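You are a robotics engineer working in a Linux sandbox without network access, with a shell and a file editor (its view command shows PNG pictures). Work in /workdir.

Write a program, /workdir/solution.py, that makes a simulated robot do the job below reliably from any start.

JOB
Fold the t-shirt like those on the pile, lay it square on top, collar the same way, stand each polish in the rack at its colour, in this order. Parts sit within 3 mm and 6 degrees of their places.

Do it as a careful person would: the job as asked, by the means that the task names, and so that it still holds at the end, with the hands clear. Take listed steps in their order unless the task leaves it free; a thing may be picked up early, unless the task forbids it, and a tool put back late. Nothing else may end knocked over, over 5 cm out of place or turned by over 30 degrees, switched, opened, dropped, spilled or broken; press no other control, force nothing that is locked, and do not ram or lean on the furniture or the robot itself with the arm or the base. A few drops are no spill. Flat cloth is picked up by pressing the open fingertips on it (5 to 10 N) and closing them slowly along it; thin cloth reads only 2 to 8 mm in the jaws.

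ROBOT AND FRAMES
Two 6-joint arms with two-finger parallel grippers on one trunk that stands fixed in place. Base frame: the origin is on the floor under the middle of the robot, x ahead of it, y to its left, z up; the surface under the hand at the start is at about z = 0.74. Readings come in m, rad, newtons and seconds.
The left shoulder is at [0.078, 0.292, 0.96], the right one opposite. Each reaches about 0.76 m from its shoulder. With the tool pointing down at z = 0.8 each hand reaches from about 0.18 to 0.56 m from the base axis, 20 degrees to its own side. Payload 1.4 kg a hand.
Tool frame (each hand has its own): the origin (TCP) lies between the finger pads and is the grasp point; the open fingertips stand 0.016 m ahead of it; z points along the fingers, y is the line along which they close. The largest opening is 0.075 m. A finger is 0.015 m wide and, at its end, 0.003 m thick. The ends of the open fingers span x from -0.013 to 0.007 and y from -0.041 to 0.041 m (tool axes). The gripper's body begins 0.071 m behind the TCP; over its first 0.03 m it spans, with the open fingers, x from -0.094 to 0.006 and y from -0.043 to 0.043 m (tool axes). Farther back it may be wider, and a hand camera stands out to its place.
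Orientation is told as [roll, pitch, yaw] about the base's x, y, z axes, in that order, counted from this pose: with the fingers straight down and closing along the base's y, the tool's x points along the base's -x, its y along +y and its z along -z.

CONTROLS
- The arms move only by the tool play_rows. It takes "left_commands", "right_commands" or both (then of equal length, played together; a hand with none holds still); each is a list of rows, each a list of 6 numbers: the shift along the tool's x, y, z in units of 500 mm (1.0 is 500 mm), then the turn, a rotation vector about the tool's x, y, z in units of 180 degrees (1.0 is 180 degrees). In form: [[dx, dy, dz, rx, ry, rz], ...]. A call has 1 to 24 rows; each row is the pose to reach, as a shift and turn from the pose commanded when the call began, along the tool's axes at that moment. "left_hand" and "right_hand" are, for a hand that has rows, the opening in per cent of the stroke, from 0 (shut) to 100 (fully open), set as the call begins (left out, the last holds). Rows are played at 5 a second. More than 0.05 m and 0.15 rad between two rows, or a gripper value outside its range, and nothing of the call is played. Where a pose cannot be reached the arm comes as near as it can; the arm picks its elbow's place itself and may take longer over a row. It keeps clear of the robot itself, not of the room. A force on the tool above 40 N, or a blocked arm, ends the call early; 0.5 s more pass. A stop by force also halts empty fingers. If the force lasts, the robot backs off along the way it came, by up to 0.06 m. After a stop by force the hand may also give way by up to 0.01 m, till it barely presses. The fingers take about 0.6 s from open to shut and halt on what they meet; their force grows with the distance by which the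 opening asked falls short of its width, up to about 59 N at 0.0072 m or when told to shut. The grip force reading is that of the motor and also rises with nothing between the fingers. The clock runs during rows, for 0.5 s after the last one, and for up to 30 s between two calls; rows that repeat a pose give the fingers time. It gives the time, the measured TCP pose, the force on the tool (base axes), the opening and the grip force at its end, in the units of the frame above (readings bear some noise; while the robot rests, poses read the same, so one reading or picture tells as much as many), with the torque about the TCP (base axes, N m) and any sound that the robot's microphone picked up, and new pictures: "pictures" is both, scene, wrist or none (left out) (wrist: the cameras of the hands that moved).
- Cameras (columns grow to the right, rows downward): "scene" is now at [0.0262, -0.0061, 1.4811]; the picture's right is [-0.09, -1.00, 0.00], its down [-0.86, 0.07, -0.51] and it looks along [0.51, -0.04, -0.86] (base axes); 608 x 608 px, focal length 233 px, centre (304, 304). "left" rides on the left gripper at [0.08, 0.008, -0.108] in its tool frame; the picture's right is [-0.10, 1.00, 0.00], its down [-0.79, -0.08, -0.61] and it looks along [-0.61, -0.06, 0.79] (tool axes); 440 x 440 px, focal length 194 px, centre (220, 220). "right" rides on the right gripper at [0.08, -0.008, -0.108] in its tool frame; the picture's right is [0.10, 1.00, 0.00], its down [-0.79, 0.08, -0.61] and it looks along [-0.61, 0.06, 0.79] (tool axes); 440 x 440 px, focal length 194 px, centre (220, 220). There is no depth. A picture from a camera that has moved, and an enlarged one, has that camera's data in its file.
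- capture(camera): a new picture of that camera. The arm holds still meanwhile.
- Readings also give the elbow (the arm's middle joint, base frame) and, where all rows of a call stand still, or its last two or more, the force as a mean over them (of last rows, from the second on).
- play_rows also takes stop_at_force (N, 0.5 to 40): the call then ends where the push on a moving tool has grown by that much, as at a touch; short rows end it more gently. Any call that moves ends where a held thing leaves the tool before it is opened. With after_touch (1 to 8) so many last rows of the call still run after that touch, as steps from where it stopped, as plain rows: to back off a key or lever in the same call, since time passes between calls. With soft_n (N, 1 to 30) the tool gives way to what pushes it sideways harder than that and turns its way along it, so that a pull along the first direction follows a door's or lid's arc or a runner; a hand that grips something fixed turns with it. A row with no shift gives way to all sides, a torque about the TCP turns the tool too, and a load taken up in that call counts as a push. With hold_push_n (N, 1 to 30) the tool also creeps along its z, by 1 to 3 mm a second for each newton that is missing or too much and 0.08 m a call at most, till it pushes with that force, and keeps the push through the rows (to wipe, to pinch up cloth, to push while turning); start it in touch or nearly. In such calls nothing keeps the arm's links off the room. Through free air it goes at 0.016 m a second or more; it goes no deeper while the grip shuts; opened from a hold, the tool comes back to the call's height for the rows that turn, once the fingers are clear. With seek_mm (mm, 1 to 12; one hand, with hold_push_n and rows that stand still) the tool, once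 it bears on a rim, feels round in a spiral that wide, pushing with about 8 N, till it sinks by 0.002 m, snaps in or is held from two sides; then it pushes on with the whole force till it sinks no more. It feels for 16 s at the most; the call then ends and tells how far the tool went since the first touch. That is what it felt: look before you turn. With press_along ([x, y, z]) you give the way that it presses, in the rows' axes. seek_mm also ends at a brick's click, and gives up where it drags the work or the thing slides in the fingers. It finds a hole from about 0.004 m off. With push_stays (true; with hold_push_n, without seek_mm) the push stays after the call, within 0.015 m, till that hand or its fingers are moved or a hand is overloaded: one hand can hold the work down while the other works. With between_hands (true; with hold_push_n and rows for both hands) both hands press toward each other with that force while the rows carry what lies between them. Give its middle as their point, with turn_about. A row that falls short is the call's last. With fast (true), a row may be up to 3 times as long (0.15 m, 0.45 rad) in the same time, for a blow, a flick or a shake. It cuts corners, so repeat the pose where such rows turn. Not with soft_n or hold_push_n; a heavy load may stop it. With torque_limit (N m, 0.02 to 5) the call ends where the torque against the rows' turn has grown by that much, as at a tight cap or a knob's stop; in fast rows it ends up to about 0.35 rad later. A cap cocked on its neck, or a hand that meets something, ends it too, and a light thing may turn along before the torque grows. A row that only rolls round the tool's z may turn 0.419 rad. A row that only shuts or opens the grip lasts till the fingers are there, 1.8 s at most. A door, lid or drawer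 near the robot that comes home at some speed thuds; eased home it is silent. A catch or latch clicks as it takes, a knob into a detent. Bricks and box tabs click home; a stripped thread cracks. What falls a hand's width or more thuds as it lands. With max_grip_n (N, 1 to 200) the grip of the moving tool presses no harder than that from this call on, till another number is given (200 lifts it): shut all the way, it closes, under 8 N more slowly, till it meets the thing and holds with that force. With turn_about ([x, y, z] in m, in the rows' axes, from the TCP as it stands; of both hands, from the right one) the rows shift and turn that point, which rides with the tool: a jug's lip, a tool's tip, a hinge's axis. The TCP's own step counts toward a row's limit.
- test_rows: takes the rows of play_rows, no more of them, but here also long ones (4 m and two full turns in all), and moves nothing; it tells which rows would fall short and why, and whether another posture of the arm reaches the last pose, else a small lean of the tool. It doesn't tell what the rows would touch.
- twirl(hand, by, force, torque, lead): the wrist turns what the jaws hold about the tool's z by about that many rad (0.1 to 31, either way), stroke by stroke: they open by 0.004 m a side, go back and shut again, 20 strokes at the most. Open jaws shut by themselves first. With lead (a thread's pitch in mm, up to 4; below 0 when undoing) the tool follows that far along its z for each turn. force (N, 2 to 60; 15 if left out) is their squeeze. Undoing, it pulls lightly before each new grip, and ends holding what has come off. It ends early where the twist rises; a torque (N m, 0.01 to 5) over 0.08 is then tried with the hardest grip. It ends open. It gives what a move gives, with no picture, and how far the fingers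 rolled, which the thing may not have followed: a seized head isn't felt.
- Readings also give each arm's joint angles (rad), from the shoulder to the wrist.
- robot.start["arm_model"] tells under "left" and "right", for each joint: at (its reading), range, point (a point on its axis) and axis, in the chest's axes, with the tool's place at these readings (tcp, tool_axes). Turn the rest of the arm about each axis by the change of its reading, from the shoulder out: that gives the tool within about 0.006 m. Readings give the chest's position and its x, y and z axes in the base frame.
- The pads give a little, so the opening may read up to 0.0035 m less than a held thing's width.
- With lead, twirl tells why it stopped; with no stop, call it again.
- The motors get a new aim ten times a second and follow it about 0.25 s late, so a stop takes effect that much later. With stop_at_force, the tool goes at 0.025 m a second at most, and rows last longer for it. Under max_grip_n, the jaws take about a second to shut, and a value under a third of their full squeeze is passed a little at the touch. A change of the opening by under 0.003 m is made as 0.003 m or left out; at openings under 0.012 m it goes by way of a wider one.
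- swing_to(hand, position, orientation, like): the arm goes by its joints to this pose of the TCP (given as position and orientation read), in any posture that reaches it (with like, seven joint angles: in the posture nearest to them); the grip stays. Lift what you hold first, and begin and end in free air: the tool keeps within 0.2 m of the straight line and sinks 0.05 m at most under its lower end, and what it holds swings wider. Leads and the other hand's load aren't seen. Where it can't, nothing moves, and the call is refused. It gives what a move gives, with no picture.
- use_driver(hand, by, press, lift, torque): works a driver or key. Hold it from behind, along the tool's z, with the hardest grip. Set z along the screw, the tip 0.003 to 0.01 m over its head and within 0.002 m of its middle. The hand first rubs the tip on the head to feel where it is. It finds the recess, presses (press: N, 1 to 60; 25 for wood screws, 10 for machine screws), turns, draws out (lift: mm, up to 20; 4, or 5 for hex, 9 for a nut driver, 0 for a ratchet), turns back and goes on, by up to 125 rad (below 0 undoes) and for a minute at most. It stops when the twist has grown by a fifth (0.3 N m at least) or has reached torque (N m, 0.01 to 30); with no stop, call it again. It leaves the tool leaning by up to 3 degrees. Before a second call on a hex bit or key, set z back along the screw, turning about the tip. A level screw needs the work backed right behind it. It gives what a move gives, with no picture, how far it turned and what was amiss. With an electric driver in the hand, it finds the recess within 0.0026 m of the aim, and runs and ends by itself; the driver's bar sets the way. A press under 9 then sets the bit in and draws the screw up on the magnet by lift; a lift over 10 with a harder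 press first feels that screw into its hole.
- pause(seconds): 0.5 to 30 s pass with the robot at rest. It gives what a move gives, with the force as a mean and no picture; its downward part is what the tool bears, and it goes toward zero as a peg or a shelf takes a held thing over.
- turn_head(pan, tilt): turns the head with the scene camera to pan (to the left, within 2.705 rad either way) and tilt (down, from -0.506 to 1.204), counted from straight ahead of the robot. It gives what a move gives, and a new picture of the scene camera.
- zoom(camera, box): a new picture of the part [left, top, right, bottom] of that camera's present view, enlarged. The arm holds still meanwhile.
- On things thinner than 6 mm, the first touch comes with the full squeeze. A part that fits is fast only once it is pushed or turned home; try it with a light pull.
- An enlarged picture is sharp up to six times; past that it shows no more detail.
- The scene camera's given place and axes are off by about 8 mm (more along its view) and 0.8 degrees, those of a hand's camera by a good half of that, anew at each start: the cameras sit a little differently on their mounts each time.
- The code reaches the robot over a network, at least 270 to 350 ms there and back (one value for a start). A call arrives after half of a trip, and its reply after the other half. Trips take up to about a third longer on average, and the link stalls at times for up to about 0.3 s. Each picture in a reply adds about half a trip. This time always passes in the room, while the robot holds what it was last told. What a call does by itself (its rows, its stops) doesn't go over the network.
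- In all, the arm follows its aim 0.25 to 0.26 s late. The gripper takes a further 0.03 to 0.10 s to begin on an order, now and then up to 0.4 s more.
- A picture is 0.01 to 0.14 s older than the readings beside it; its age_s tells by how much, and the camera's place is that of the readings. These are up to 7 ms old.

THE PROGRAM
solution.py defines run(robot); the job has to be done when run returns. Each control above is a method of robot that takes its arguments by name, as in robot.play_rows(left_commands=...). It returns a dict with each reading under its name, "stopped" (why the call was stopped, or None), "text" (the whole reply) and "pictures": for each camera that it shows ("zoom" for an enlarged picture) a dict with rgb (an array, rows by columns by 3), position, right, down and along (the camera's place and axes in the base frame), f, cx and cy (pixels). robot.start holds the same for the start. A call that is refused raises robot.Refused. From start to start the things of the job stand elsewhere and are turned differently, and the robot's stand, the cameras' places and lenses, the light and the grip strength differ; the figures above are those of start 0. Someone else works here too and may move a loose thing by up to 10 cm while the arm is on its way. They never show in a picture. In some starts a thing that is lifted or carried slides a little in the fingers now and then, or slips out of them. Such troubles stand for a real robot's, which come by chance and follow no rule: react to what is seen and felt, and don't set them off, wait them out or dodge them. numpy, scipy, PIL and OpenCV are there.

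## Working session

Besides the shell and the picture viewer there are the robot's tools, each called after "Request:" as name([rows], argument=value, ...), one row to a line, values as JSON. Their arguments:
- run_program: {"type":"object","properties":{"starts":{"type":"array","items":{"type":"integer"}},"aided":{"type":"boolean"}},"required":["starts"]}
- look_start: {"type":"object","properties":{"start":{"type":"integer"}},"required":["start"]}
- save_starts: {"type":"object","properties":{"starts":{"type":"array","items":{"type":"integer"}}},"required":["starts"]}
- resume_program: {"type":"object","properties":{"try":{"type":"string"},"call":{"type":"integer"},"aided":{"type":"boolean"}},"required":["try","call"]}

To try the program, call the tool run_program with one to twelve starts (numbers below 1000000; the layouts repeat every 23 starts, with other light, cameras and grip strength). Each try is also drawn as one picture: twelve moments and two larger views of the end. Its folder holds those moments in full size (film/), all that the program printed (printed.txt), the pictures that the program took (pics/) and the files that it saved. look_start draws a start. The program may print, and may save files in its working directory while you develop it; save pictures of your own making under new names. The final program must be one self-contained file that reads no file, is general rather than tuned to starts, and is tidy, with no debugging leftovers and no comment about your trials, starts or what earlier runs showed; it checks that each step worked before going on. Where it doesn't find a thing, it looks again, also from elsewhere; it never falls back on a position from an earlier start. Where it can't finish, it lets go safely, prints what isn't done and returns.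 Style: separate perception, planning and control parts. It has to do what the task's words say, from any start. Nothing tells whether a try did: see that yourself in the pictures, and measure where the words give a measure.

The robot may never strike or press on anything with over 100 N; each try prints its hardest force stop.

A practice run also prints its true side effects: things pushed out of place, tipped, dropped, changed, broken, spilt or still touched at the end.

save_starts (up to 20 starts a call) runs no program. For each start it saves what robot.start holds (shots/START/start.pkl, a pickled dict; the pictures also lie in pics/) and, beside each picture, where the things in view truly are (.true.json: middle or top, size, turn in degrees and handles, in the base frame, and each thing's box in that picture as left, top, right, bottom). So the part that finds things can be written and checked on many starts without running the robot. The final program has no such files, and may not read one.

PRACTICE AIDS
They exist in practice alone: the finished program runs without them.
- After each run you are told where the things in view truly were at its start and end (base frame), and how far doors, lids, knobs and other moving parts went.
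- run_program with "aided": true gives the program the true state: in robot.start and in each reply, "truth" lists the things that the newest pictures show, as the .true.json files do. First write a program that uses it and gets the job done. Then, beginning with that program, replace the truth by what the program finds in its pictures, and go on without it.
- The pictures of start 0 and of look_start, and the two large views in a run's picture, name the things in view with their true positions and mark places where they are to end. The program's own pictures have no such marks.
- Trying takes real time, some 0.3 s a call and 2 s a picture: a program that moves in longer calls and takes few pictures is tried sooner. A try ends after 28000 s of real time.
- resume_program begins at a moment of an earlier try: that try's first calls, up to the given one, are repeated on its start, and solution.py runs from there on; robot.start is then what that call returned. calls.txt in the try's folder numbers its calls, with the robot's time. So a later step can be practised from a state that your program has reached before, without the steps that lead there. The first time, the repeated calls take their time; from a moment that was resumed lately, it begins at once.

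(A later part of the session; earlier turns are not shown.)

```bash
cd /workdir && ls && wc -l src/*.py && cat mk.sh mkfinal.sh
```

```text
__pycache__
a.txt
b.txt
cal.pkl
cal.py
crop.py
e1.py
e2.py
e3.py
e4.py
e5.py
e6.py
e7.py
e8.py
ed.py
ends.pkl
f1.py
f2.py
f3.py
f4.py
f5.py
f6.py
f7.py
fake.py
final.py
grid.py
hang.py
hp.py
keys.py
kin.py
lay.py
lib0.py
lib1.py
lk.py
m.png
m0.png
m1.png
m_a_slid.png
m_a_strip.png
m_b_packet.png
m_b_staged.png
m_c_end.png
m_c_mid.png
m_d_nudge.png
mk.sh
mkcal.py
mkfinal.sh
mont.py
p025.pkl
p1.py
pc.py
pd.py
pf.py
pics
piles.pkl
pl.py
po.py
pushes.pkl
recal.pkl
runs
rv.py
shots
sights.pkl
sol023.py
sol025.py
sol026.py
sol031.py
sol034.py
sol036.py
sol037.py
sol038.py
sol039.py
sol045.py
solution.py
src
src_023
src_030
src_031
src_034
src_036
src_037
src_038
src_039
src_044
src_045
src_046
start0
summ.py
surv.py
surveys.pkl
sv2.py
t1.py
t10.py
t11.py
t12.py
t13.py
t14.py
t15.py
t16.py
t17.py
t18.py
t19.py
t2.py
t20.py
t21.py
t22.py
t23.py
t3.py
t30.py
t31.py
t32.py
t33.py
t34.py
t35.py
t4.py
t4.txt
t40.py
t41.py
t42.py
t43.py
t44.py
t45.py
t46.py
t47.py
t48.py
t49.py
t5.py
t50.py
t51.py
t52.py
t53.py
t54.py
t55.py
t56.py
t57.py
t58.py
t59.py
t6.py
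t60.py
t61.py
t62.py
t63.py
t64.py
t65.py
t7.py
t70.py
t71.py
t72.py
t73.py
t74.py
t75.py
t76.py
t77.py
t78.py
t79.py
t8.py
t9.py
tr.py
tv.py
w1.py
wristfit.pkl
ws.py
x1.py
x10.py
x11.py
x12.py
x13.py
x14.py
x2.py
x3.py
x4.py
x5.py
x6.py
x7.py
x8.py
x9.py
   254 src/a_geometry.py
   325 src/b_perception.py
   256 src/b_polish.py
   326 src/c_planning.py
   107 src/c_polish.py
   218 src/d_control.py
    86 src/dbg.py
   237 src/e_job.py
   202 src/e_polish.py
    27 src/e_run.py
  2038 total
#!/bin/bash
cd /workdir; (cat src/[a-e]_*.py; python3 keys.py; cat src/dbg.py "$@") > solution.py; python3 -m py_compile solution.py; date
#!/bin/bash
cd /workdir; cat src/[a-e]_*.py | grep -v '#DBG$' > ${1:-final.py}; python3 -m py_compile ${1:-final.py}; wc -l ${1:-final.py}
```

```bash
cd /workdir && cat src/d_control.py
```

```text
# ======================================================================================
# Control
# ======================================================================================
LONGEST_ROW, WIDEST_ROW, ROWS_A_CALL = 0.046, 0.14, 24


class Arms:
    """Moves the hands through true poses and keeps track of what they were last told."""

    def __init__(self, robot):
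        self.robot, self.reply = robot, robot.start
        self.models = {hand: Arm(hand) for hand in HANDS}
        self.told = {hand: self.reading(hand) for hand in HANDS}
        self.colours = {}

    def reading(self, hand):
        axes = Rotation.from_euler("xyz", self.reply[hand + "_orientation"]).as_matrix() @ TOOL_DOWN
        return np.array(self.reply[hand + "_position"]) + TIP * axes[:, 2], axes

    def pose(self, hand):
        return self.models[hand].true(self.reading(hand))

    def aim(self, hand):
        return self.models[hand].true(self.told[hand])

    def gap(self, hand):
        return self.reply[hand + "_finger_gap"]

    def squeeze(self, hand):
        return self.reply[hand + "_finger_force"]

    def rows(self, hand, readings):
        start, frame = backed(self.told[hand], TIP)
        return [np.r_[frame.T @ (backed(reading, TIP)[0] - start) / 0.5,
                      Rotation.from_matrix(frame.T @ reading[1]).as_rotvec() / np.pi].tolist() for reading in readings]

    def play(self, readings, opening=None, **options):
        """One call, with one row for each pose as the arms read it. Tells whether it ran to its end."""
        for hand in readings:
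            options[hand + "_commands"] = self.rows(hand, readings[hand])
            if opening is not None:
                options[hand + "_hand"] = float(np.clip(100 * opening / FULL_OPENING, 0, 100))
        self.reply = self.robot.play_rows(**options)
        done = not self.reply["stopped"] and "out of reach" not in self.reply["text"]
        if not done:
            self.reply = self.robot.pause(seconds=1.0)
        for hand in readings:
            self.told[hand] = readings[hand][-1] if done else self.reading(hand)
        return done

    def between(self, way, step):
        """Fills in a way of poses for one hand or two, so that no row is too long."""
        rows = {hand: [self.told[hand]] for hand in way}
        for poses in zip(*way.values()):
            goals = {hand: self.models[hand].reading(pose) for hand, pose in zip(way, poses)}
            legs = {hand: (goals[hand][0] - rows[hand][-1][0], turn_between(rows[hand][-1][1], goals[hand][1]))
                    for hand in way}
            count = int(np.ceil(max(1e-6, *(max(length(shift) / step, length(turn) / WIDEST_ROW,
                                                (length(shift) + TIP * length(turn)) / 0.0495)
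                                            for shift, turn in legs.values()))))
            for hand, (shift, turn) in legs.items():
                place, axes = rows[hand][-1]
                rows[hand] += [(place + shift * i / count, turned(axes, turn * i / count)) for i in range(1, count + 1)]
        return {hand: rows[hand][1:] for hand in way}

    def follow(self, way, step=LONGEST_ROW, opening=None, pictures=None, **options):
        """Goes straight from pose to pose. Tells whether it got to the last one."""
        rows = self.between(way, step)
        count = len(next(iter(rows.values())))
        for first in range(0, count, ROWS_A_CALL):
            if pictures and first + ROWS_A_CALL >= count:
                options["pictures"] = pictures
            part = {hand: rows[hand][first:first + ROWS_A_CALL] for hand in rows}
            if not self.play(part, opening if first == 0 else None, **options):
                return False
        return True

    def swing(self, starts, goals):
        """The way from starts to goals on which the arms turn about their upright axes. It begins and ends gently."""
        waists = {hand: self.models[hand].waist for hand in goals}
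        ends = {hand: (posture(waists[hand], *starts[hand]), posture(waists[hand], *goals[hand])) for hand in goals}

        def way(shares):
            return {hand: [pose_of(waists[hand], start + (end - start) * share) for share in shares]
                    for hand, (start, end) in ends.items()}

        pace = max(max(length(a[0] - b[0]) / LONGEST_ROW, length(turn_between(a[1], b[1])) / WIDEST_ROW)
                   for poses in way(np.linspace(0, 1, 9)).values() for a, b in zip(poses, poses[1:]))
        rising = np.minimum(np.arange(1, int(8.5 * pace) + 5), 4)
        speeds = np.minimum(rising, rising[::-1])
        return way(speeds.cumsum() / speeds.sum())

    def travel(self, *legs, opening=None):
        """Swings through free air to one set of poses after the other; if two hands get stuck, one at a time."""
        def go(legs):
            starts = {hand: self.aim(hand) for hand in legs[0]}
            ways = [self.swing(*pair) for pair in zip([starts, *legs], legs)]
            return self.follow({hand: sum((way[hand] for way in ways), []) for hand in starts}, opening=opening)

        for _ in range(3):
            if go(legs):
                return
            for hand in legs[0]:
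                go([{hand: legs[0][hand]}])
        raise Trouble("an arm could not get to where it was sent")

    def stay(self, hands, rows=1, opening=None, **options):
        return self.play({hand: [self.told[hand]] * rows for hand in hands}, opening, **options)

    def settle(self, hand, pose):
        """Goes slowly to a pose. Gives by how much it had to aim sideways of it for the soft arm to get there."""
        self.follow({hand: [pose] * 3}, 0.006)
        off = (pose[0] - self.pose(hand)[0]) * (1, 1, 0)
        if not 0.0015 < length(off) < 0.008:
            return np.zeros(3)
        self.follow({hand: [(pose[0] + off, pose[1])] * 3})
        return off

    def press(self, poses, force):
        """Brings the fingertips down on whatever lies at poses and bears on it with force (N)."""
        bearing_down = {hand: [self.models[hand].pressing(pose, -force * UP)] * 4 for hand, pose in poses.items()}
        self.follow({hand: [raised(pose, 0.005), raised(pose, -0.006)] + bearing_down[hand]
                     for hand, pose in poses.items()}, step=0.02)

    def shove(self, hand, poses, lift):
        """Pushes through poses a few at a time, and varies the lift of its aim so that the fingertips keep their
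        height. Gives the last pose that it got to: it stops where they catch on the table or climb on the load."""
        for last in [*range(0, len(poses) - 1, 3), len(poses) - 1]:
            part = poses[max(0, (last - 1) // 3 * 3 + 1):last + 1]
            if not self.follow({hand: [raised(pose, lift) for pose in part]}, 0.017):
                return max(0, last - 2)
            short = poses[last][0] - self.pose(hand)[0]
            log('SHORT', (1000 * short).round(1), round(1000 * lift, 1))  #DBG
            if short[2] < -0.008:
                return last
            lift = np.clip(lift + short[2] * (0.7 if short[2] < 0 else 0.2), -0.008, 0.008)
        onward = normalised((poses[-1][0] - poses[-2][0]) * (1, 1, 0))
        if short @ onward > 0.004:
            self.follow({hand: [raised((poses[-1][0] + min(short @ onward, 0.015) * onward, poses[-1][1]), lift)]})
        return last

    def level_with(self, hand, height):
        """The pose straight over or under the hand at a height over the table."""
        place, axes = self.aim(hand)
        return self.models[hand].nearest(at_height(place[:2], TABLE + height), axes, 0.49)

    def rise(self, hands, height):
        self.travel({hand: self.level_with(hand, height) for hand in hands})

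    def look(self, hand, pose=None):
        """A picture from the hand's camera, taken at a pose or where the hand is."""
        if pose:
            self.travel({hand: pose})
        self.stay([hand], pictures="wrist")
        return self.view(hand, self.reply["pictures"][hand])

    def close_up(self, hand, point, reach):
        """An enlarged picture from the hand's camera of what is within reach of a point."""
        view = self.view(hand, self.reply["pictures"][hand])
        half = int(np.clip(view.focal * reach / length(point - view.position), 30, 220))
        column, row = np.clip(view.pixels(point), half, view.rgb.shape[0] - half).astype(int).tolist()
        reply = self.robot.zoom(camera=hand, box=[column - half, row - half, column + half, row + half])
        return self.view(hand, reply["pictures"]["zoom"])

    def view(self, hand, data):
        picture = Picture(data, self.colours[hand])
        return picture.corrected(self.models[hand].camera_error(self.reading(hand), picture.position))

    def park(self, *hands):
        self.travel({hand: self.models[hand].nearest(*PARKED[hand]) for hand in hands})

    def withdraw(self):
        """Sets down whatever the hands hold, lets go of it and takes them out of the way."""
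        holding = [hand for hand in HANDS if self.squeeze(hand) > 5 and self.gap(hand) > 0.0008]
        if holding:
            with contextlib.suppress(Trouble, self.robot.Refused):
                self.follow({hand: [self.level_with(hand, 0.036)] for hand in holding}, 0.015)
            self.stay(holding, 3, opening=0.028)
        for hand in HANDS:
            with contextlib.suppress(Trouble, self.robot.Refused):
                self.rise([hand], max(0.17, self.pose(hand)[0][2] - TABLE))
                self.park(hand)


class Head:
    """Takes pictures of the table with the head camera."""
    DIRECTIONS = ((-0.15, 1.05), (0.2, 0.95), (-0.5, 0.95))

    def __init__(self, robot):
        self.robot = robot
        self.colour = self.error = self.whole = None

    def face_table(self):
        self.turn(*self.DIRECTIONS[0])

    def turn(self, pan, tilt):
        data = self.robot.turn_head(pan=pan, tilt=tilt)["pictures"]["scene"]
        self.colour = table_colour(data)
        self.error = head_camera_error(Picture(data, self.colour))
        self.whole = Picture(data, self.colour).corrected(self.error)

    def look(self, middle, reach):
        """An enlarged picture of the table within reach of a place."""
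        pixels = self.whole.pixels(at_height(np.asarray(middle) + reach * unit(np.arange(0, 360, 30)), TABLE + 0.02))
        size = self.whole.rgb.shape[0]
        half = int(min(np.ptp(pixels, axis=0).max(), size) / 2)
        column, row = np.clip((pixels.min(0) + pixels.max(0)) / 2, half, size - half).astype(int).tolist()
        reply = self.robot.zoom(camera="scene", box=[column - half, row - half, column + half, row + half])
        return Picture(reply["pictures"]["zoom"], self.colour).corrected(self.error)

    def looks(self, middle, reach):
        """Pictures of a place with the head turned this way and that, for as long as they are asked for."""
        yield self.look(middle, reach)
        for direction in self.DIRECTIONS[::-1]:
            self.turn(*direction)
            yield self.look(middle, reach + 0.04)
```

```bash
cd /workdir && cat src/e_job.py
```

```text
# ======================================================================================
# The job
# ======================================================================================
class Folder:
    """Folds the shirt onto the pile."""
    PRESS, LAYER = 8, 0.0016

    def __init__(self, arms, head):
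        self.arms, self.head = arms, head
        self.shirt = self.half = self.mark = self.pile = self.home = None
        self.loaded = self.neat = False

    def find_shirt(self):
        """Measures the flat shirt, and gives the picture that shows it."""
        self.arms.park(*HANDS)
        middle = (0.5, -0.14)
        for picture in self.head.looks(middle, 0.42):
            with contextlib.suppress(Trouble):
                self.shirt = Shirt(picture, find_garment(picture, middle, (0.36, 0.4), CLOTH_TOP))
                log('SHIRT', self.shirt.frame, self.shirt.width, self.shirt.length)  #DBG
                if abs(self.shirt.length - SHIRT_LENGTH) < 0.035 and abs(self.shirt.width - SHIRT_WIDTH) < 0.035:
                    return picture
        raise Trouble("no flat shirt is in sight")

    def calibrate_arm(self, hand, target):
        """Learns an arm's errors by looking at the flat shirt with its camera. Tells whether its views agree."""
        shots = []
        for place, heading, tilt, towards in CALIBRATION_VIEWS[hand]:
            self.arms.travel({hand: self.arms.models[hand].nearest(place, attitude(heading, tilt * unit(towards)))})
            self.arms.stay([hand], pictures="wrist")
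            shots.append((self.arms.reading(hand), self.arms.reply["pictures"][hand]))
        self.arms.park(hand)
        colour = table_colour(shots[0][1])
        model, agreement = calibrated(hand, [(reading, Picture(data, colour)) for reading, data in shots], target)
        log('CAL', hand, agreement, np.degrees(model.error[:6]).round(1), (1000 * model.error[6:]).round())  #DBG
        self.arms.models[hand], self.arms.colours[hand] = model, colour
        return agreement > 0.45

    def calibrate(self):
        picture = self.find_shirt()
        for _ in range(3):
            target, before = Target(picture, self.shirt), self.shirt.frame
            agreed = all([self.calibrate_arm(hand, target) for hand in HANDS])
            picture = self.find_shirt()
            if agreed and self.shirt.frame.near(before, 0.005, 1.5):
                return
        raise Trouble("the hands' cameras do not agree with the head's")

    def hover(self, fold, points):
        """Brings the open fingers to just over the cloth. If cloth has left these points meanwhile, they go back."""
        poses = fold.pinch()
        above = {hand: self.arms.models[hand].nearest(*raised(pose, 0.1)) for hand, pose in poses.items()}
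        self.arms.travel(above, {hand: raised(pose, 0.025) for hand, pose in poses.items()}, opening=fold.OPENING)
        if not has_moved(self.head.look(points[:, :2].mean(0), 0.38), points):
            return True
        self.arms.travel(above)
        self.arms.park(*HANDS)
        return False

    def layers(self, hand):
        """How many layers of cloth a hand has pinched up, judged by its gap as that would be at a full squeeze."""
        return (self.arms.gap(hand) - 0.00003 * (58 - self.arms.squeeze(hand))) / self.LAYER

    def pinch(self, fold, wanted, needed):
        """Pinches the cloth up with both hands; a hand that has fewer layers than wanted tries again.
        Gives the heights at which the fingertips seemed to be when they first bore on the cloth."""
        hands, heights = HANDS, {}
        for attempt in range(3):
            poses = {hand: fold.pinch()[hand] for hand in hands}
            if attempt:
                self.arms.stay(hands, 2, opening=0.028)
                self.arms.follow({hand: [raised(self.arms.pose(hand), 0.025)] for hand in hands})
                self.arms.follow({hand: [raised(poses[hand], 0.025)] * 3 for hand in hands}, opening=fold.OPENING)
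            self.arms.press(poses, self.PRESS + 2 * attempt)
            heights = heights or {hand: self.arms.pose(hand)[0][2] for hand in HANDS}
            log('PRESSED', {h: (1000 * (self.arms.pose(h)[0] - poses[h][0])).round() for h in poses})  #DBG
            self.arms.stay(hands, opening=0.0, max_grip_n=7)
            self.arms.stay(hands, opening=0.0, max_grip_n=200)
            self.arms.stay(hands, 2)
            log('LAYERS', {h: round(self.layers(h), 2) for h in HANDS})  #DBG
            hands = [hand for hand in HANDS if self.layers(hand) < wanted]
            if not hands or attempt == 2:
                break
            fold.vary(hands)
        if any(self.layers(hand) < needed for hand in HANDS):
            raise Trouble("the shirt could not be pinched up")
        return heights

    def lay_down(self, fold, step):
        """Lifts the pinched shirt, lays it down and lets go."""
        lifted = self.arms.follow(fold.lift(), 0.04) and self.arms.stay(HANDS, 3)
        held = all(self.arms.gap(hand) > 0.0008 for hand in HANDS)
        log('HANGS', lifted, {h: round(self.layers(h), 2) for h in HANDS})  #DBG
        if isinstance(fold, SideFold): self.head.look((0.45, -0.4), 0.5)  #DBG
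        self.arms.follow(fold.lay(), step)
        self.arms.stay(HANDS, 2, opening=0.028)
        if not self.arms.follow(fold.leave(), 0.03):
            self.arms.rise(HANDS, 0.17)
        if not held:
            raise Trouble("the shirt slipped out of the fingers")

    def fold_in_half(self):
        for _ in range(3):
            self.find_shirt()
            fold = HalfFold(self.arms.models, self.shirt, HALF_FOLD_PLACE)
            if self.hover(fold, self.shirt.points):
                break
        else:
            raise Trouble("the shirt does not stay in its place")
        for hand, height in self.pinch(fold, 1.4, 0.6).items():
            self.arms.models[hand].short += np.clip(TABLE + self.LAYER / 2 - height, -0.01, 0.01)
        self.lay_down(fold, 0.04)
        self.find_half()

    def find_half(self):
        """Measures the half-folded shirt and checks it."""
        self.arms.park(*HANDS)
        middle = HALF_FOLD_PLACE.origin
        for picture in self.head.looks(middle, 0.36):
            snap(picture, 'a_half', HALF_FOLD_PLACE, 0.748, 0.3)  #DBG
            with contextlib.suppress(Trouble):
                self.half = HalfFolded(picture, find_garment(picture, middle, (0.36, 0.3), HalfFolded.TOP), self.shirt)
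                log('HALF', self.half.frame, self.half.likeness, self.half.length)  #DBG
                if self.half.likeness > 0.6 and abs(self.half.length - PILE_LENGTH) < 0.05:
                    return
        raise Trouble("the shirt does not lie folded in half")

    def search_pile(self):
        """Looks for the pile all over its side of the table."""
        self.arms.park("right")
        middle = Frame((0.45, -0.5), 0)
        for picture in self.head.looks(middle.origin, 0.36):
            pile = self.mark.find(picture, middle, 0.2, 180)
            log('SEARCH', pile, self.mark.likeness)  #DBG
            if pile:
                return pile
        raise Trouble("the pile is not in sight")

    def view_pile(self, place):
        return self.arms.look("right", view_of(self.arms.models["right"], place, 0.33, 100))

    def find_pile(self, expected):
        """Looks down on the pile with the right hand's camera."""
        for _ in range(3):
            picture = self.view_pile(expected.to_base(self.mark.offset))
            pile = self.mark.find(picture, expected, 0.07, 36)
            log('PILE', pile, 'expected', expected, self.mark.likeness)  #DBG
            if pile and length(pile.origin - expected.origin) < 0.05:
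                return pile
            expected = pile or self.search_pile()
        return expected

    def push(self, push):
        """One push at the pile. Gives where that should have left it."""
        model, start, reached = self.arms.models["right"], raised(push.clear[0], push.lift), 0
        self.arms.travel({"right": model.nearest(*raised(start, 0.11))}, {"right": raised(start, 0.018)},
                         opening=push.opening)
        self.arms.follow({"right": [start]}, 0.0065)
        if self.arms.pose("right")[0][2] < start[0][2] + 0.012:
            reached = self.arms.shove("right", push.poses, push.lift)
            RECORD[-1][3]['push'] = push.poses, push.opening, self.pile.row, self.plan  #DBG
            self.arms.follow({"right": [model.nearest(*raised(push.clear[reached], 0.008))]}, 0.018)
        log('REACHED', reached, len(push.poses) - 1)  #DBG
        self.arms.rise(["right"], 0.13)
        return push.outcomes[reached]

    def slide_pile(self, berth):
        """Pushes the pile into a berth. Gives how far off it ends, as a share of the leeway."""
        keep_out = None if self.loaded else self.half.frame.moved(-PILE_LENGTH / 2 - 0.01)
        pusher = Pusher(self.arms.models["right"], self.loaded, self.shirt.frame.origin[0] - 0.03, keep_out)
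        for _ in range(9):
            push = berth.miss(self.pile.row) >= 1 and pusher.next_push(self.pile, berth)
            if not push:
                break
            log('PLAN', *pusher.last_plan); self.plan = pusher.last_plan  #DBG
            self.pile = self.find_pile(self.push(push))
            pusher.learn(push, self.pile)
        return berth.miss(self.pile.row)

    def fetch_pile(self):
        self.mark = PileMark(self.shirt.pattern, PILE_TOP - 0.003, PILE_PRINT)
        self.home = self.pile = self.find_pile(self.search_pile())
        if self.slide_pile(Berth(PILE_STAGE, STAGE_LEEWAY)) > 1.5:
            raise Trouble("the pile did not get to where both hands reach it")

    def gauge_grips(self, fold):
        """Sees by the print how far the pinch has drawn the shirt along."""
        drawn = self.half.emblem.moved(0, fold.OPENING / 2)
        picture = self.arms.look("right")
        emblem, likeness = find_print(picture, self.shirt.pattern, drawn.origin, HalfFolded.TOP,
                                      drawn.angle + np.arange(-12, 13, 4))
        if likeness > 0.8:
            fold.allow_for(emblem.moved(0, -self.shirt.emblem[1]), {hand: self.arms.pose(hand)[0] for hand in HANDS})
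        keep('gauge', self, picture, half=self.half.frame.row, tips={h: self.arms.pose(h)[0] for h in HANDS}, truth=self.arms.reply.get('truth')); log('SLACK', round(likeness, 2), 'print', (1000 * drawn.to_local(emblem.origin)).round(), round(wrap(emblem.angle - drawn.angle), 1), 'slack', *(round(1000 * fold.slack[h]) for h in HANDS), 'tips', *((1000 * self.half.frame.to_local(self.arms.pose(h)[0])).round() for h in HANDS), 'neck', [(1000 * self.half.frame.to_local(np.array(t['neck']))).round() for t in self.arms.reply.get('truth', []) if 'neck' in t])  #DBG

    def fold_onto_pile(self):
        for attempt in range(3):
            if attempt:
                self.pile = self.find_pile(self.pile)
            self.find_half()
            fold = SideFold(self.arms.models, self.half, self.pile)
            if self.hover(fold, np.r_[self.half.points, pile_points(self.pile)]):
                break
        else:
            raise Trouble("the shirt or the pile does not stay in its place")
        self.pinch(fold, 2.5, 1.4)
        self.gauge_grips(fold)
        self.loaded = True
        self.lay_down(fold, 0.03)
        self.arms.park("left")
        self.inspect()

    def inspect(self):
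        """Checks the folded shirt, and learns where its print lies on the pile."""
        expected = self.pile.to_base(PILE_PRINT)
        picture = self.view_pile(expected)
        keep('laid', self, picture, pile=self.pile.row, truth=self.arms.reply.get('truth')); snap(picture, 'c_laid', self.pile, 0.795, 0.2)  #DBG
        place = (find_emblems(picture, expected, 0.12, LAID_TOP) + [self.pile.origin])[0]
        pattern = print_pattern(picture, Frame(place, self.pile.angle), LAID_TOP)
        self.mark = PileMark(pattern, LAID_TOP, self.pile.to_local(place))
        self.neat = lies_neatly(picture, self.pile, self.shirt)
        if not self.neat:
            raise Trouble("the shirt does not lie neatly on the pile")

    def return_pile(self):
        if self.home is None:
            return
        miss = self.slide_pile(Berth(self.home, HOME_LEEWAY))
        picture = self.view_pile(self.pile.to_base(self.mark.offset))
        self.arms.park("right")
        snap(picture, 'd_top', self.pile, 0.795, 0.2); snap(self.head.look(self.pile.origin, 0.23), 'd_end', self.pile, 0.795, 0.2)  #DBG
        if miss > 2:
            raise Trouble("the pile did not get back to its place")
        if self.neat and not lies_neatly(picture, self.pile, self.shirt):
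            raise Trouble("the shirt has shifted on the pile")
```

```bash
cd /workdir && cat src/a_geometry.py
```

```text
"""Folds a t-shirt onto a pile of folded ones and stands nail polishes in their rack.

The left hand cannot reach the pile, and a neat fold takes two hands. So the pile is slid to
where both hands reach, the shirt is folded onto it, and the pile is slid back to its place.

Lengths are in metres and angles in degrees unless a name says otherwise. A pose is a pair of the
fingertips' place and the tool's axes, both in the base frame.
"""
import collections
import contextlib
import copy

import cv2
import numpy as np
from scipy import ndimage, optimize, stats
from scipy.spatial.transform import Rotation

# ======================================================================================
# Geometry
# ======================================================================================
HANDS = ("left", "right")
UP = np.array([0.0, 0.0, 1.0])
TABLE = 0.74
TOOL_DOWN = np.diag([-1.0, 1.0, -1.0])
FULL_OPENING = 0.075
TIP = 0.016                                   # fingertips ahead of the TCP
LENS = np.array([0.08, 0.0, -0.108 - TIP])    # hand camera, from the fingertips in tool axes
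WAIST = {"left": np.array([0.06, 0.3, 0.96]),  # on each arm's upright axis, level with its shoulder
         "right": np.array([0.06, -0.3, 0.96])}
SHOULDER_OUT, UPPER_ARM, FOREARM, WRIST_LINK, WRIST_ZERO = 0.02, 0.264, 0.2523, 0.074, 1.331
HAND = np.array([0.044, 0.0, 0.166 + TIP])    # from the last two axes to the fingertips
STIFFNESS = np.array([80.0, 80.0, 80.0, 10.0, 10.0, 10.0])  # of the joints, N m / rad


class Trouble(Exception):
    """A step could not be done."""


def unit(angle):
    angle = np.radians(angle)
    return np.stack([np.cos(angle), np.sin(angle)], -1)


def bearing(vector):
    vector = np.asarray(vector)
    return np.degrees(np.arctan2(vector[..., 1], vector[..., 0]))


def wrap(angle):
    return (angle + 180) % 360 - 180


def length(vector):
    return np.linalg.norm(vector, axis=-1)


def normalised(vector):
    return vector / length(vector)[..., None]


def at_height(xy, z):
    xy = np.asarray(xy, float)
    return np.concatenate([xy, np.broadcast_to(z, xy.shape[:-1])[..., None]], -1)


def turn_between(first, second):
    """The rotation vector (rad, base axes) that takes one set of axes to another."""
    return Rotation.from_matrix(second @ first.T).as_rotvec()


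def turned(axes, rotation_vector):
    rotations = Rotation.from_rotvec(np.reshape(rotation_vector, (-1, 3))).as_matrix()
    return rotations.reshape(np.shape(rotation_vector) + (3,)) @ axes


class Frame:
    """A place on the table with a direction; its coordinates run ahead and to the left."""

    def __init__(self, origin, angle):
        self.origin, self.angle = np.array(origin[:2], float), float(angle)
        self.ahead, self.left, self.row = unit(angle), unit(angle + 90), np.r_[self.origin, angle]

    def point(self, ahead, left=0.0):
        return self.origin + np.multiply.outer(ahead, self.ahead) + np.multiply.outer(left, self.left)

    def to_base(self, local):
        local = np.asarray(local, float)
        return self.point(local[..., 0], local[..., 1])

    def to_local(self, xy):
        offset = np.asarray(xy)[..., :2] - self.origin
        return np.stack([offset @ self.ahead, offset @ self.left], -1)

    def moved(self, ahead=0.0, left=0.0, turn=0.0):
        return Frame(self.point(ahead, left), self.angle + turn)

    def towards(self, other, share):
        return Frame(self.origin + share * (other.origin - self.origin),
                     self.angle + share * wrap(other.angle - self.angle))

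    def near(self, other, distance, angle):
        return length(self.origin - other.origin) <= distance and abs(wrap(self.angle - other.angle)) <= angle


def tilted(axes, tilt):
    """Axes after the fingers have swung along the level vector tilt, by as many degrees as that is long."""
    tilt = np.radians(tilt)
    return turned(axes, np.stack([tilt[..., 1], -tilt[..., 0], 0 * tilt[..., 0]], -1))


def attitude(heading, tilt=(0.0, 0.0)):
    """Tool axes: fingers down with the camera behind as seen along heading, then tilted."""
    return tilted(turned(TOOL_DOWN, np.multiply.outer(np.radians(heading), UP)), tilt)


def raised(pose, height):
    return pose[0] + height * UP, pose[1]


def backed(pose, distance):
    return pose[0] - distance * pose[1][:, 2], pose[1]


def at_plate(x, y, z):
    """Whether a hand camera would meet the plate that the robot's arms stand on."""
    return (x < 0.21) & (abs(y) < 0.49) & (z < 0.92)


def posture(waist, place, axes):
    """Swing, reach and height of the wrist, and lean, side tilt and roll of the tool (rad)."""
    x, z = axes[..., 0], axes[..., 2]
    wrist = place - axes @ HAND - waist
    out = wrist[..., :2]
    radial = at_height(out / length(out)[..., None], 0.0)
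    lean = np.arctan2((z * radial).sum(-1), -z[..., 2])
    side = np.arcsin(np.clip((z * np.cross(UP, radial)).sum(-1), -1, 1))
    unrolled = -(np.cos(lean)[..., None] * radial + np.sin(lean)[..., None] * UP)
    roll = np.arctan2(-(np.cross(unrolled, x) * z).sum(-1), (unrolled * x).sum(-1))
    return np.array([np.arctan2(out[..., 1], out[..., 0]), length(out), wrist[..., 2], lean, side, roll])


def pose_of(waist, stance):
    """The inverse of posture."""
    swing, reach, height, lean, side, roll = stance
    radial = np.array([np.cos(swing), np.sin(swing), 0.0])
    unrolled = -(np.cos(lean) * radial + np.sin(lean) * UP)
    z = np.cos(side) * (np.sin(lean) * radial - np.cos(lean) * UP) + np.sin(side) * np.cross(UP, radial)
    x = np.cos(roll) * unrolled - np.sin(roll) * np.cross(z, unrolled)
    axes = np.stack([x, np.cross(z, x), z], 1)
    return waist + height * UP + reach * radial + axes @ HAND, axes


def arm_bend(stance):
    """Span from shoulder to forearm's end, the upper arm's slant and the wrist's pitch (rad)."""
    _, reach, height, lean, _, _ = stance
    out = reach - WRIST_LINK * np.sin(lean) - SHOULDER_OUT
    up = height + WRIST_LINK * np.cos(lean)
    span = np.hypot(out, up)
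    cosine = (UPPER_ARM ** 2 + span ** 2 - FOREARM ** 2) / (2 * UPPER_ARM * span)
    slant = np.arctan2(out, up) - np.arccos(np.clip(cosine, -1, 1))
    rise = np.arctan2(up - UPPER_ARM * np.cos(slant), out - UPPER_ARM * np.sin(slant))
    return span, slant, WRIST_ZERO - lean + rise


def joint_axes(waist, pose):
    """A point and a direction for each joint's axis, from the shoulder out."""
    stance = posture(waist, *pose)
    swing, reach, height, lean, _, _ = stance
    slant = arm_bend(stance)[1]
    radial = np.array([np.cos(swing), np.sin(swing), 0.0])
    across = np.array([-radial[1], radial[0], 0.0])
    shoulder = waist + SHOULDER_OUT * radial
    elbow = shoulder + UPPER_ARM * (np.sin(slant) * radial + np.cos(slant) * UP)
    wrist = waist + height * UP + reach * radial
    link = np.sin(lean) * radial - np.cos(lean) * UP
    return (np.array([waist, shoulder, elbow, wrist - WRIST_LINK * link, wrist, wrist]),
            np.array([UP, across, across, across, np.cross(link, across), pose[1][:, 2]]))


def bent(pose, joints, turns):
    """The pose after each of the joints has turned by so much (rad)."""
    place, axes = pose
    rotations = Rotation.from_rotvec(joints[1] * turns[:, None]).as_matrix()
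    for point, rotation in zip(joints[0][::-1], rotations[::-1]):
        place, axes = point + rotation @ (place - point), rotation @ axes
    return place, axes


class Arm:
    """What an arm can reach, and how its true poses differ from those that it reads.

    error holds the six joints' offsets, a shift of the whole arm, its droop with reach, and the
    shift and turn of the camera on its mount. short is how far the fingertips stand back from
    where that puts them, which only a touch can tell.
    """
    ERROR_SPREAD = np.array([0.012] * 3 + [0.05] * 3 + [0.015, 0.015, 0.008, 0.012] + [0.005] * 3 + [0.005] * 3)
    USUAL_DROOP = 0.02

    def __init__(self, hand, error=np.zeros(16)):
        self.hand, self.error, self.short = hand, error, 0.0
        self.waist = WAIST[hand] + error[6:9]

    def offsets(self, joints):
        reach = length((joints[0][3] - joints[0][0])[:2])
        return self.error[:6] + self.error[9] * (reach - 0.35) * np.eye(6)[1]

    def true(self, reading):
        pose = reading[0] + self.error[6:9], reading[1]
        joints = joint_axes(self.waist, pose)
        return backed(bent(pose, joints, self.offsets(joints)), self.short)

    def reading(self, pose):
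        pose = backed(pose, -self.short)
        joints = joint_axes(self.waist, pose)
        place, axes = bent(pose, joints, -self.offsets(joints))
        return place - self.error[6:9], axes

    def camera_error(self, reading, lens):
        """Shift and turn from where the hand camera is said to be to where it is."""
        place, axes = backed(self.true(reading), -self.short)
        true_lens = place + axes @ (reading[1].T @ (lens - reading[0]) + self.error[10:13])
        return np.r_[true_lens - lens, turn_between(reading[1], turned(axes, axes @ self.error[13:]))]

    def bearing(self, place):
        return bearing(np.asarray(place)[..., :2] - self.waist[:2])

    def reaches(self, place, axes, span_limit=0.5):
        stance = posture(self.waist, place, axes)
        span, _, pitch = arm_bend(stance)
        lens = place + axes @ LENS
        return ((span < span_limit) & (span > 0.17) & (abs(pitch) < 1.42) & (abs(stance[4]) < 1.4)
                & (abs(stance[5]) < 2.02 - abs(self.error[5])) & (lens[..., 2] > TABLE + 0.032)
                & ~at_plate(*np.moveaxis(lens, -1, 0)))

    def nearest(self, place, axes, span_limit=0.5, level=False):
        """The reachable pose at a place that is tilted least from the axes wanted; if asked, with level jaws."""
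        place, best = np.asarray(place, float), np.zeros(2)
        if not self.reaches(place, axes, span_limit):
            for step, count in ((6.0, 20), (1.0, 12)):
                steps = step * np.arange(-count, count + 1)
                tilts = best + (np.outer(steps, unit(bearing(axes[:, 1]) + 90)) if level
                                else np.stack(np.meshgrid(steps, steps), -1).reshape(-1, 2))
                tilts = tilts[self.reaches(place, tilted(axes, tilts), span_limit)]
                if not len(tilts):
                    raise Trouble(f"the {self.hand} hand cannot reach {np.round(place, 2)}")
                best = tilts[length(tilts).argmin()]
        return place, tilted(axes, best)

    def pressing(self, pose, force, contact=None):
        """The pose to aim at so that the soft arm, held up at pose, bears with force (N) on a contact or its tips."""
        points, axes = joints = joint_axes(self.waist, pose)
        levers = (pose[0] if contact is None else contact) - points
        return bent(pose, joints, (np.cross(levers, force) * axes).sum(1) / STIFFNESS)
```

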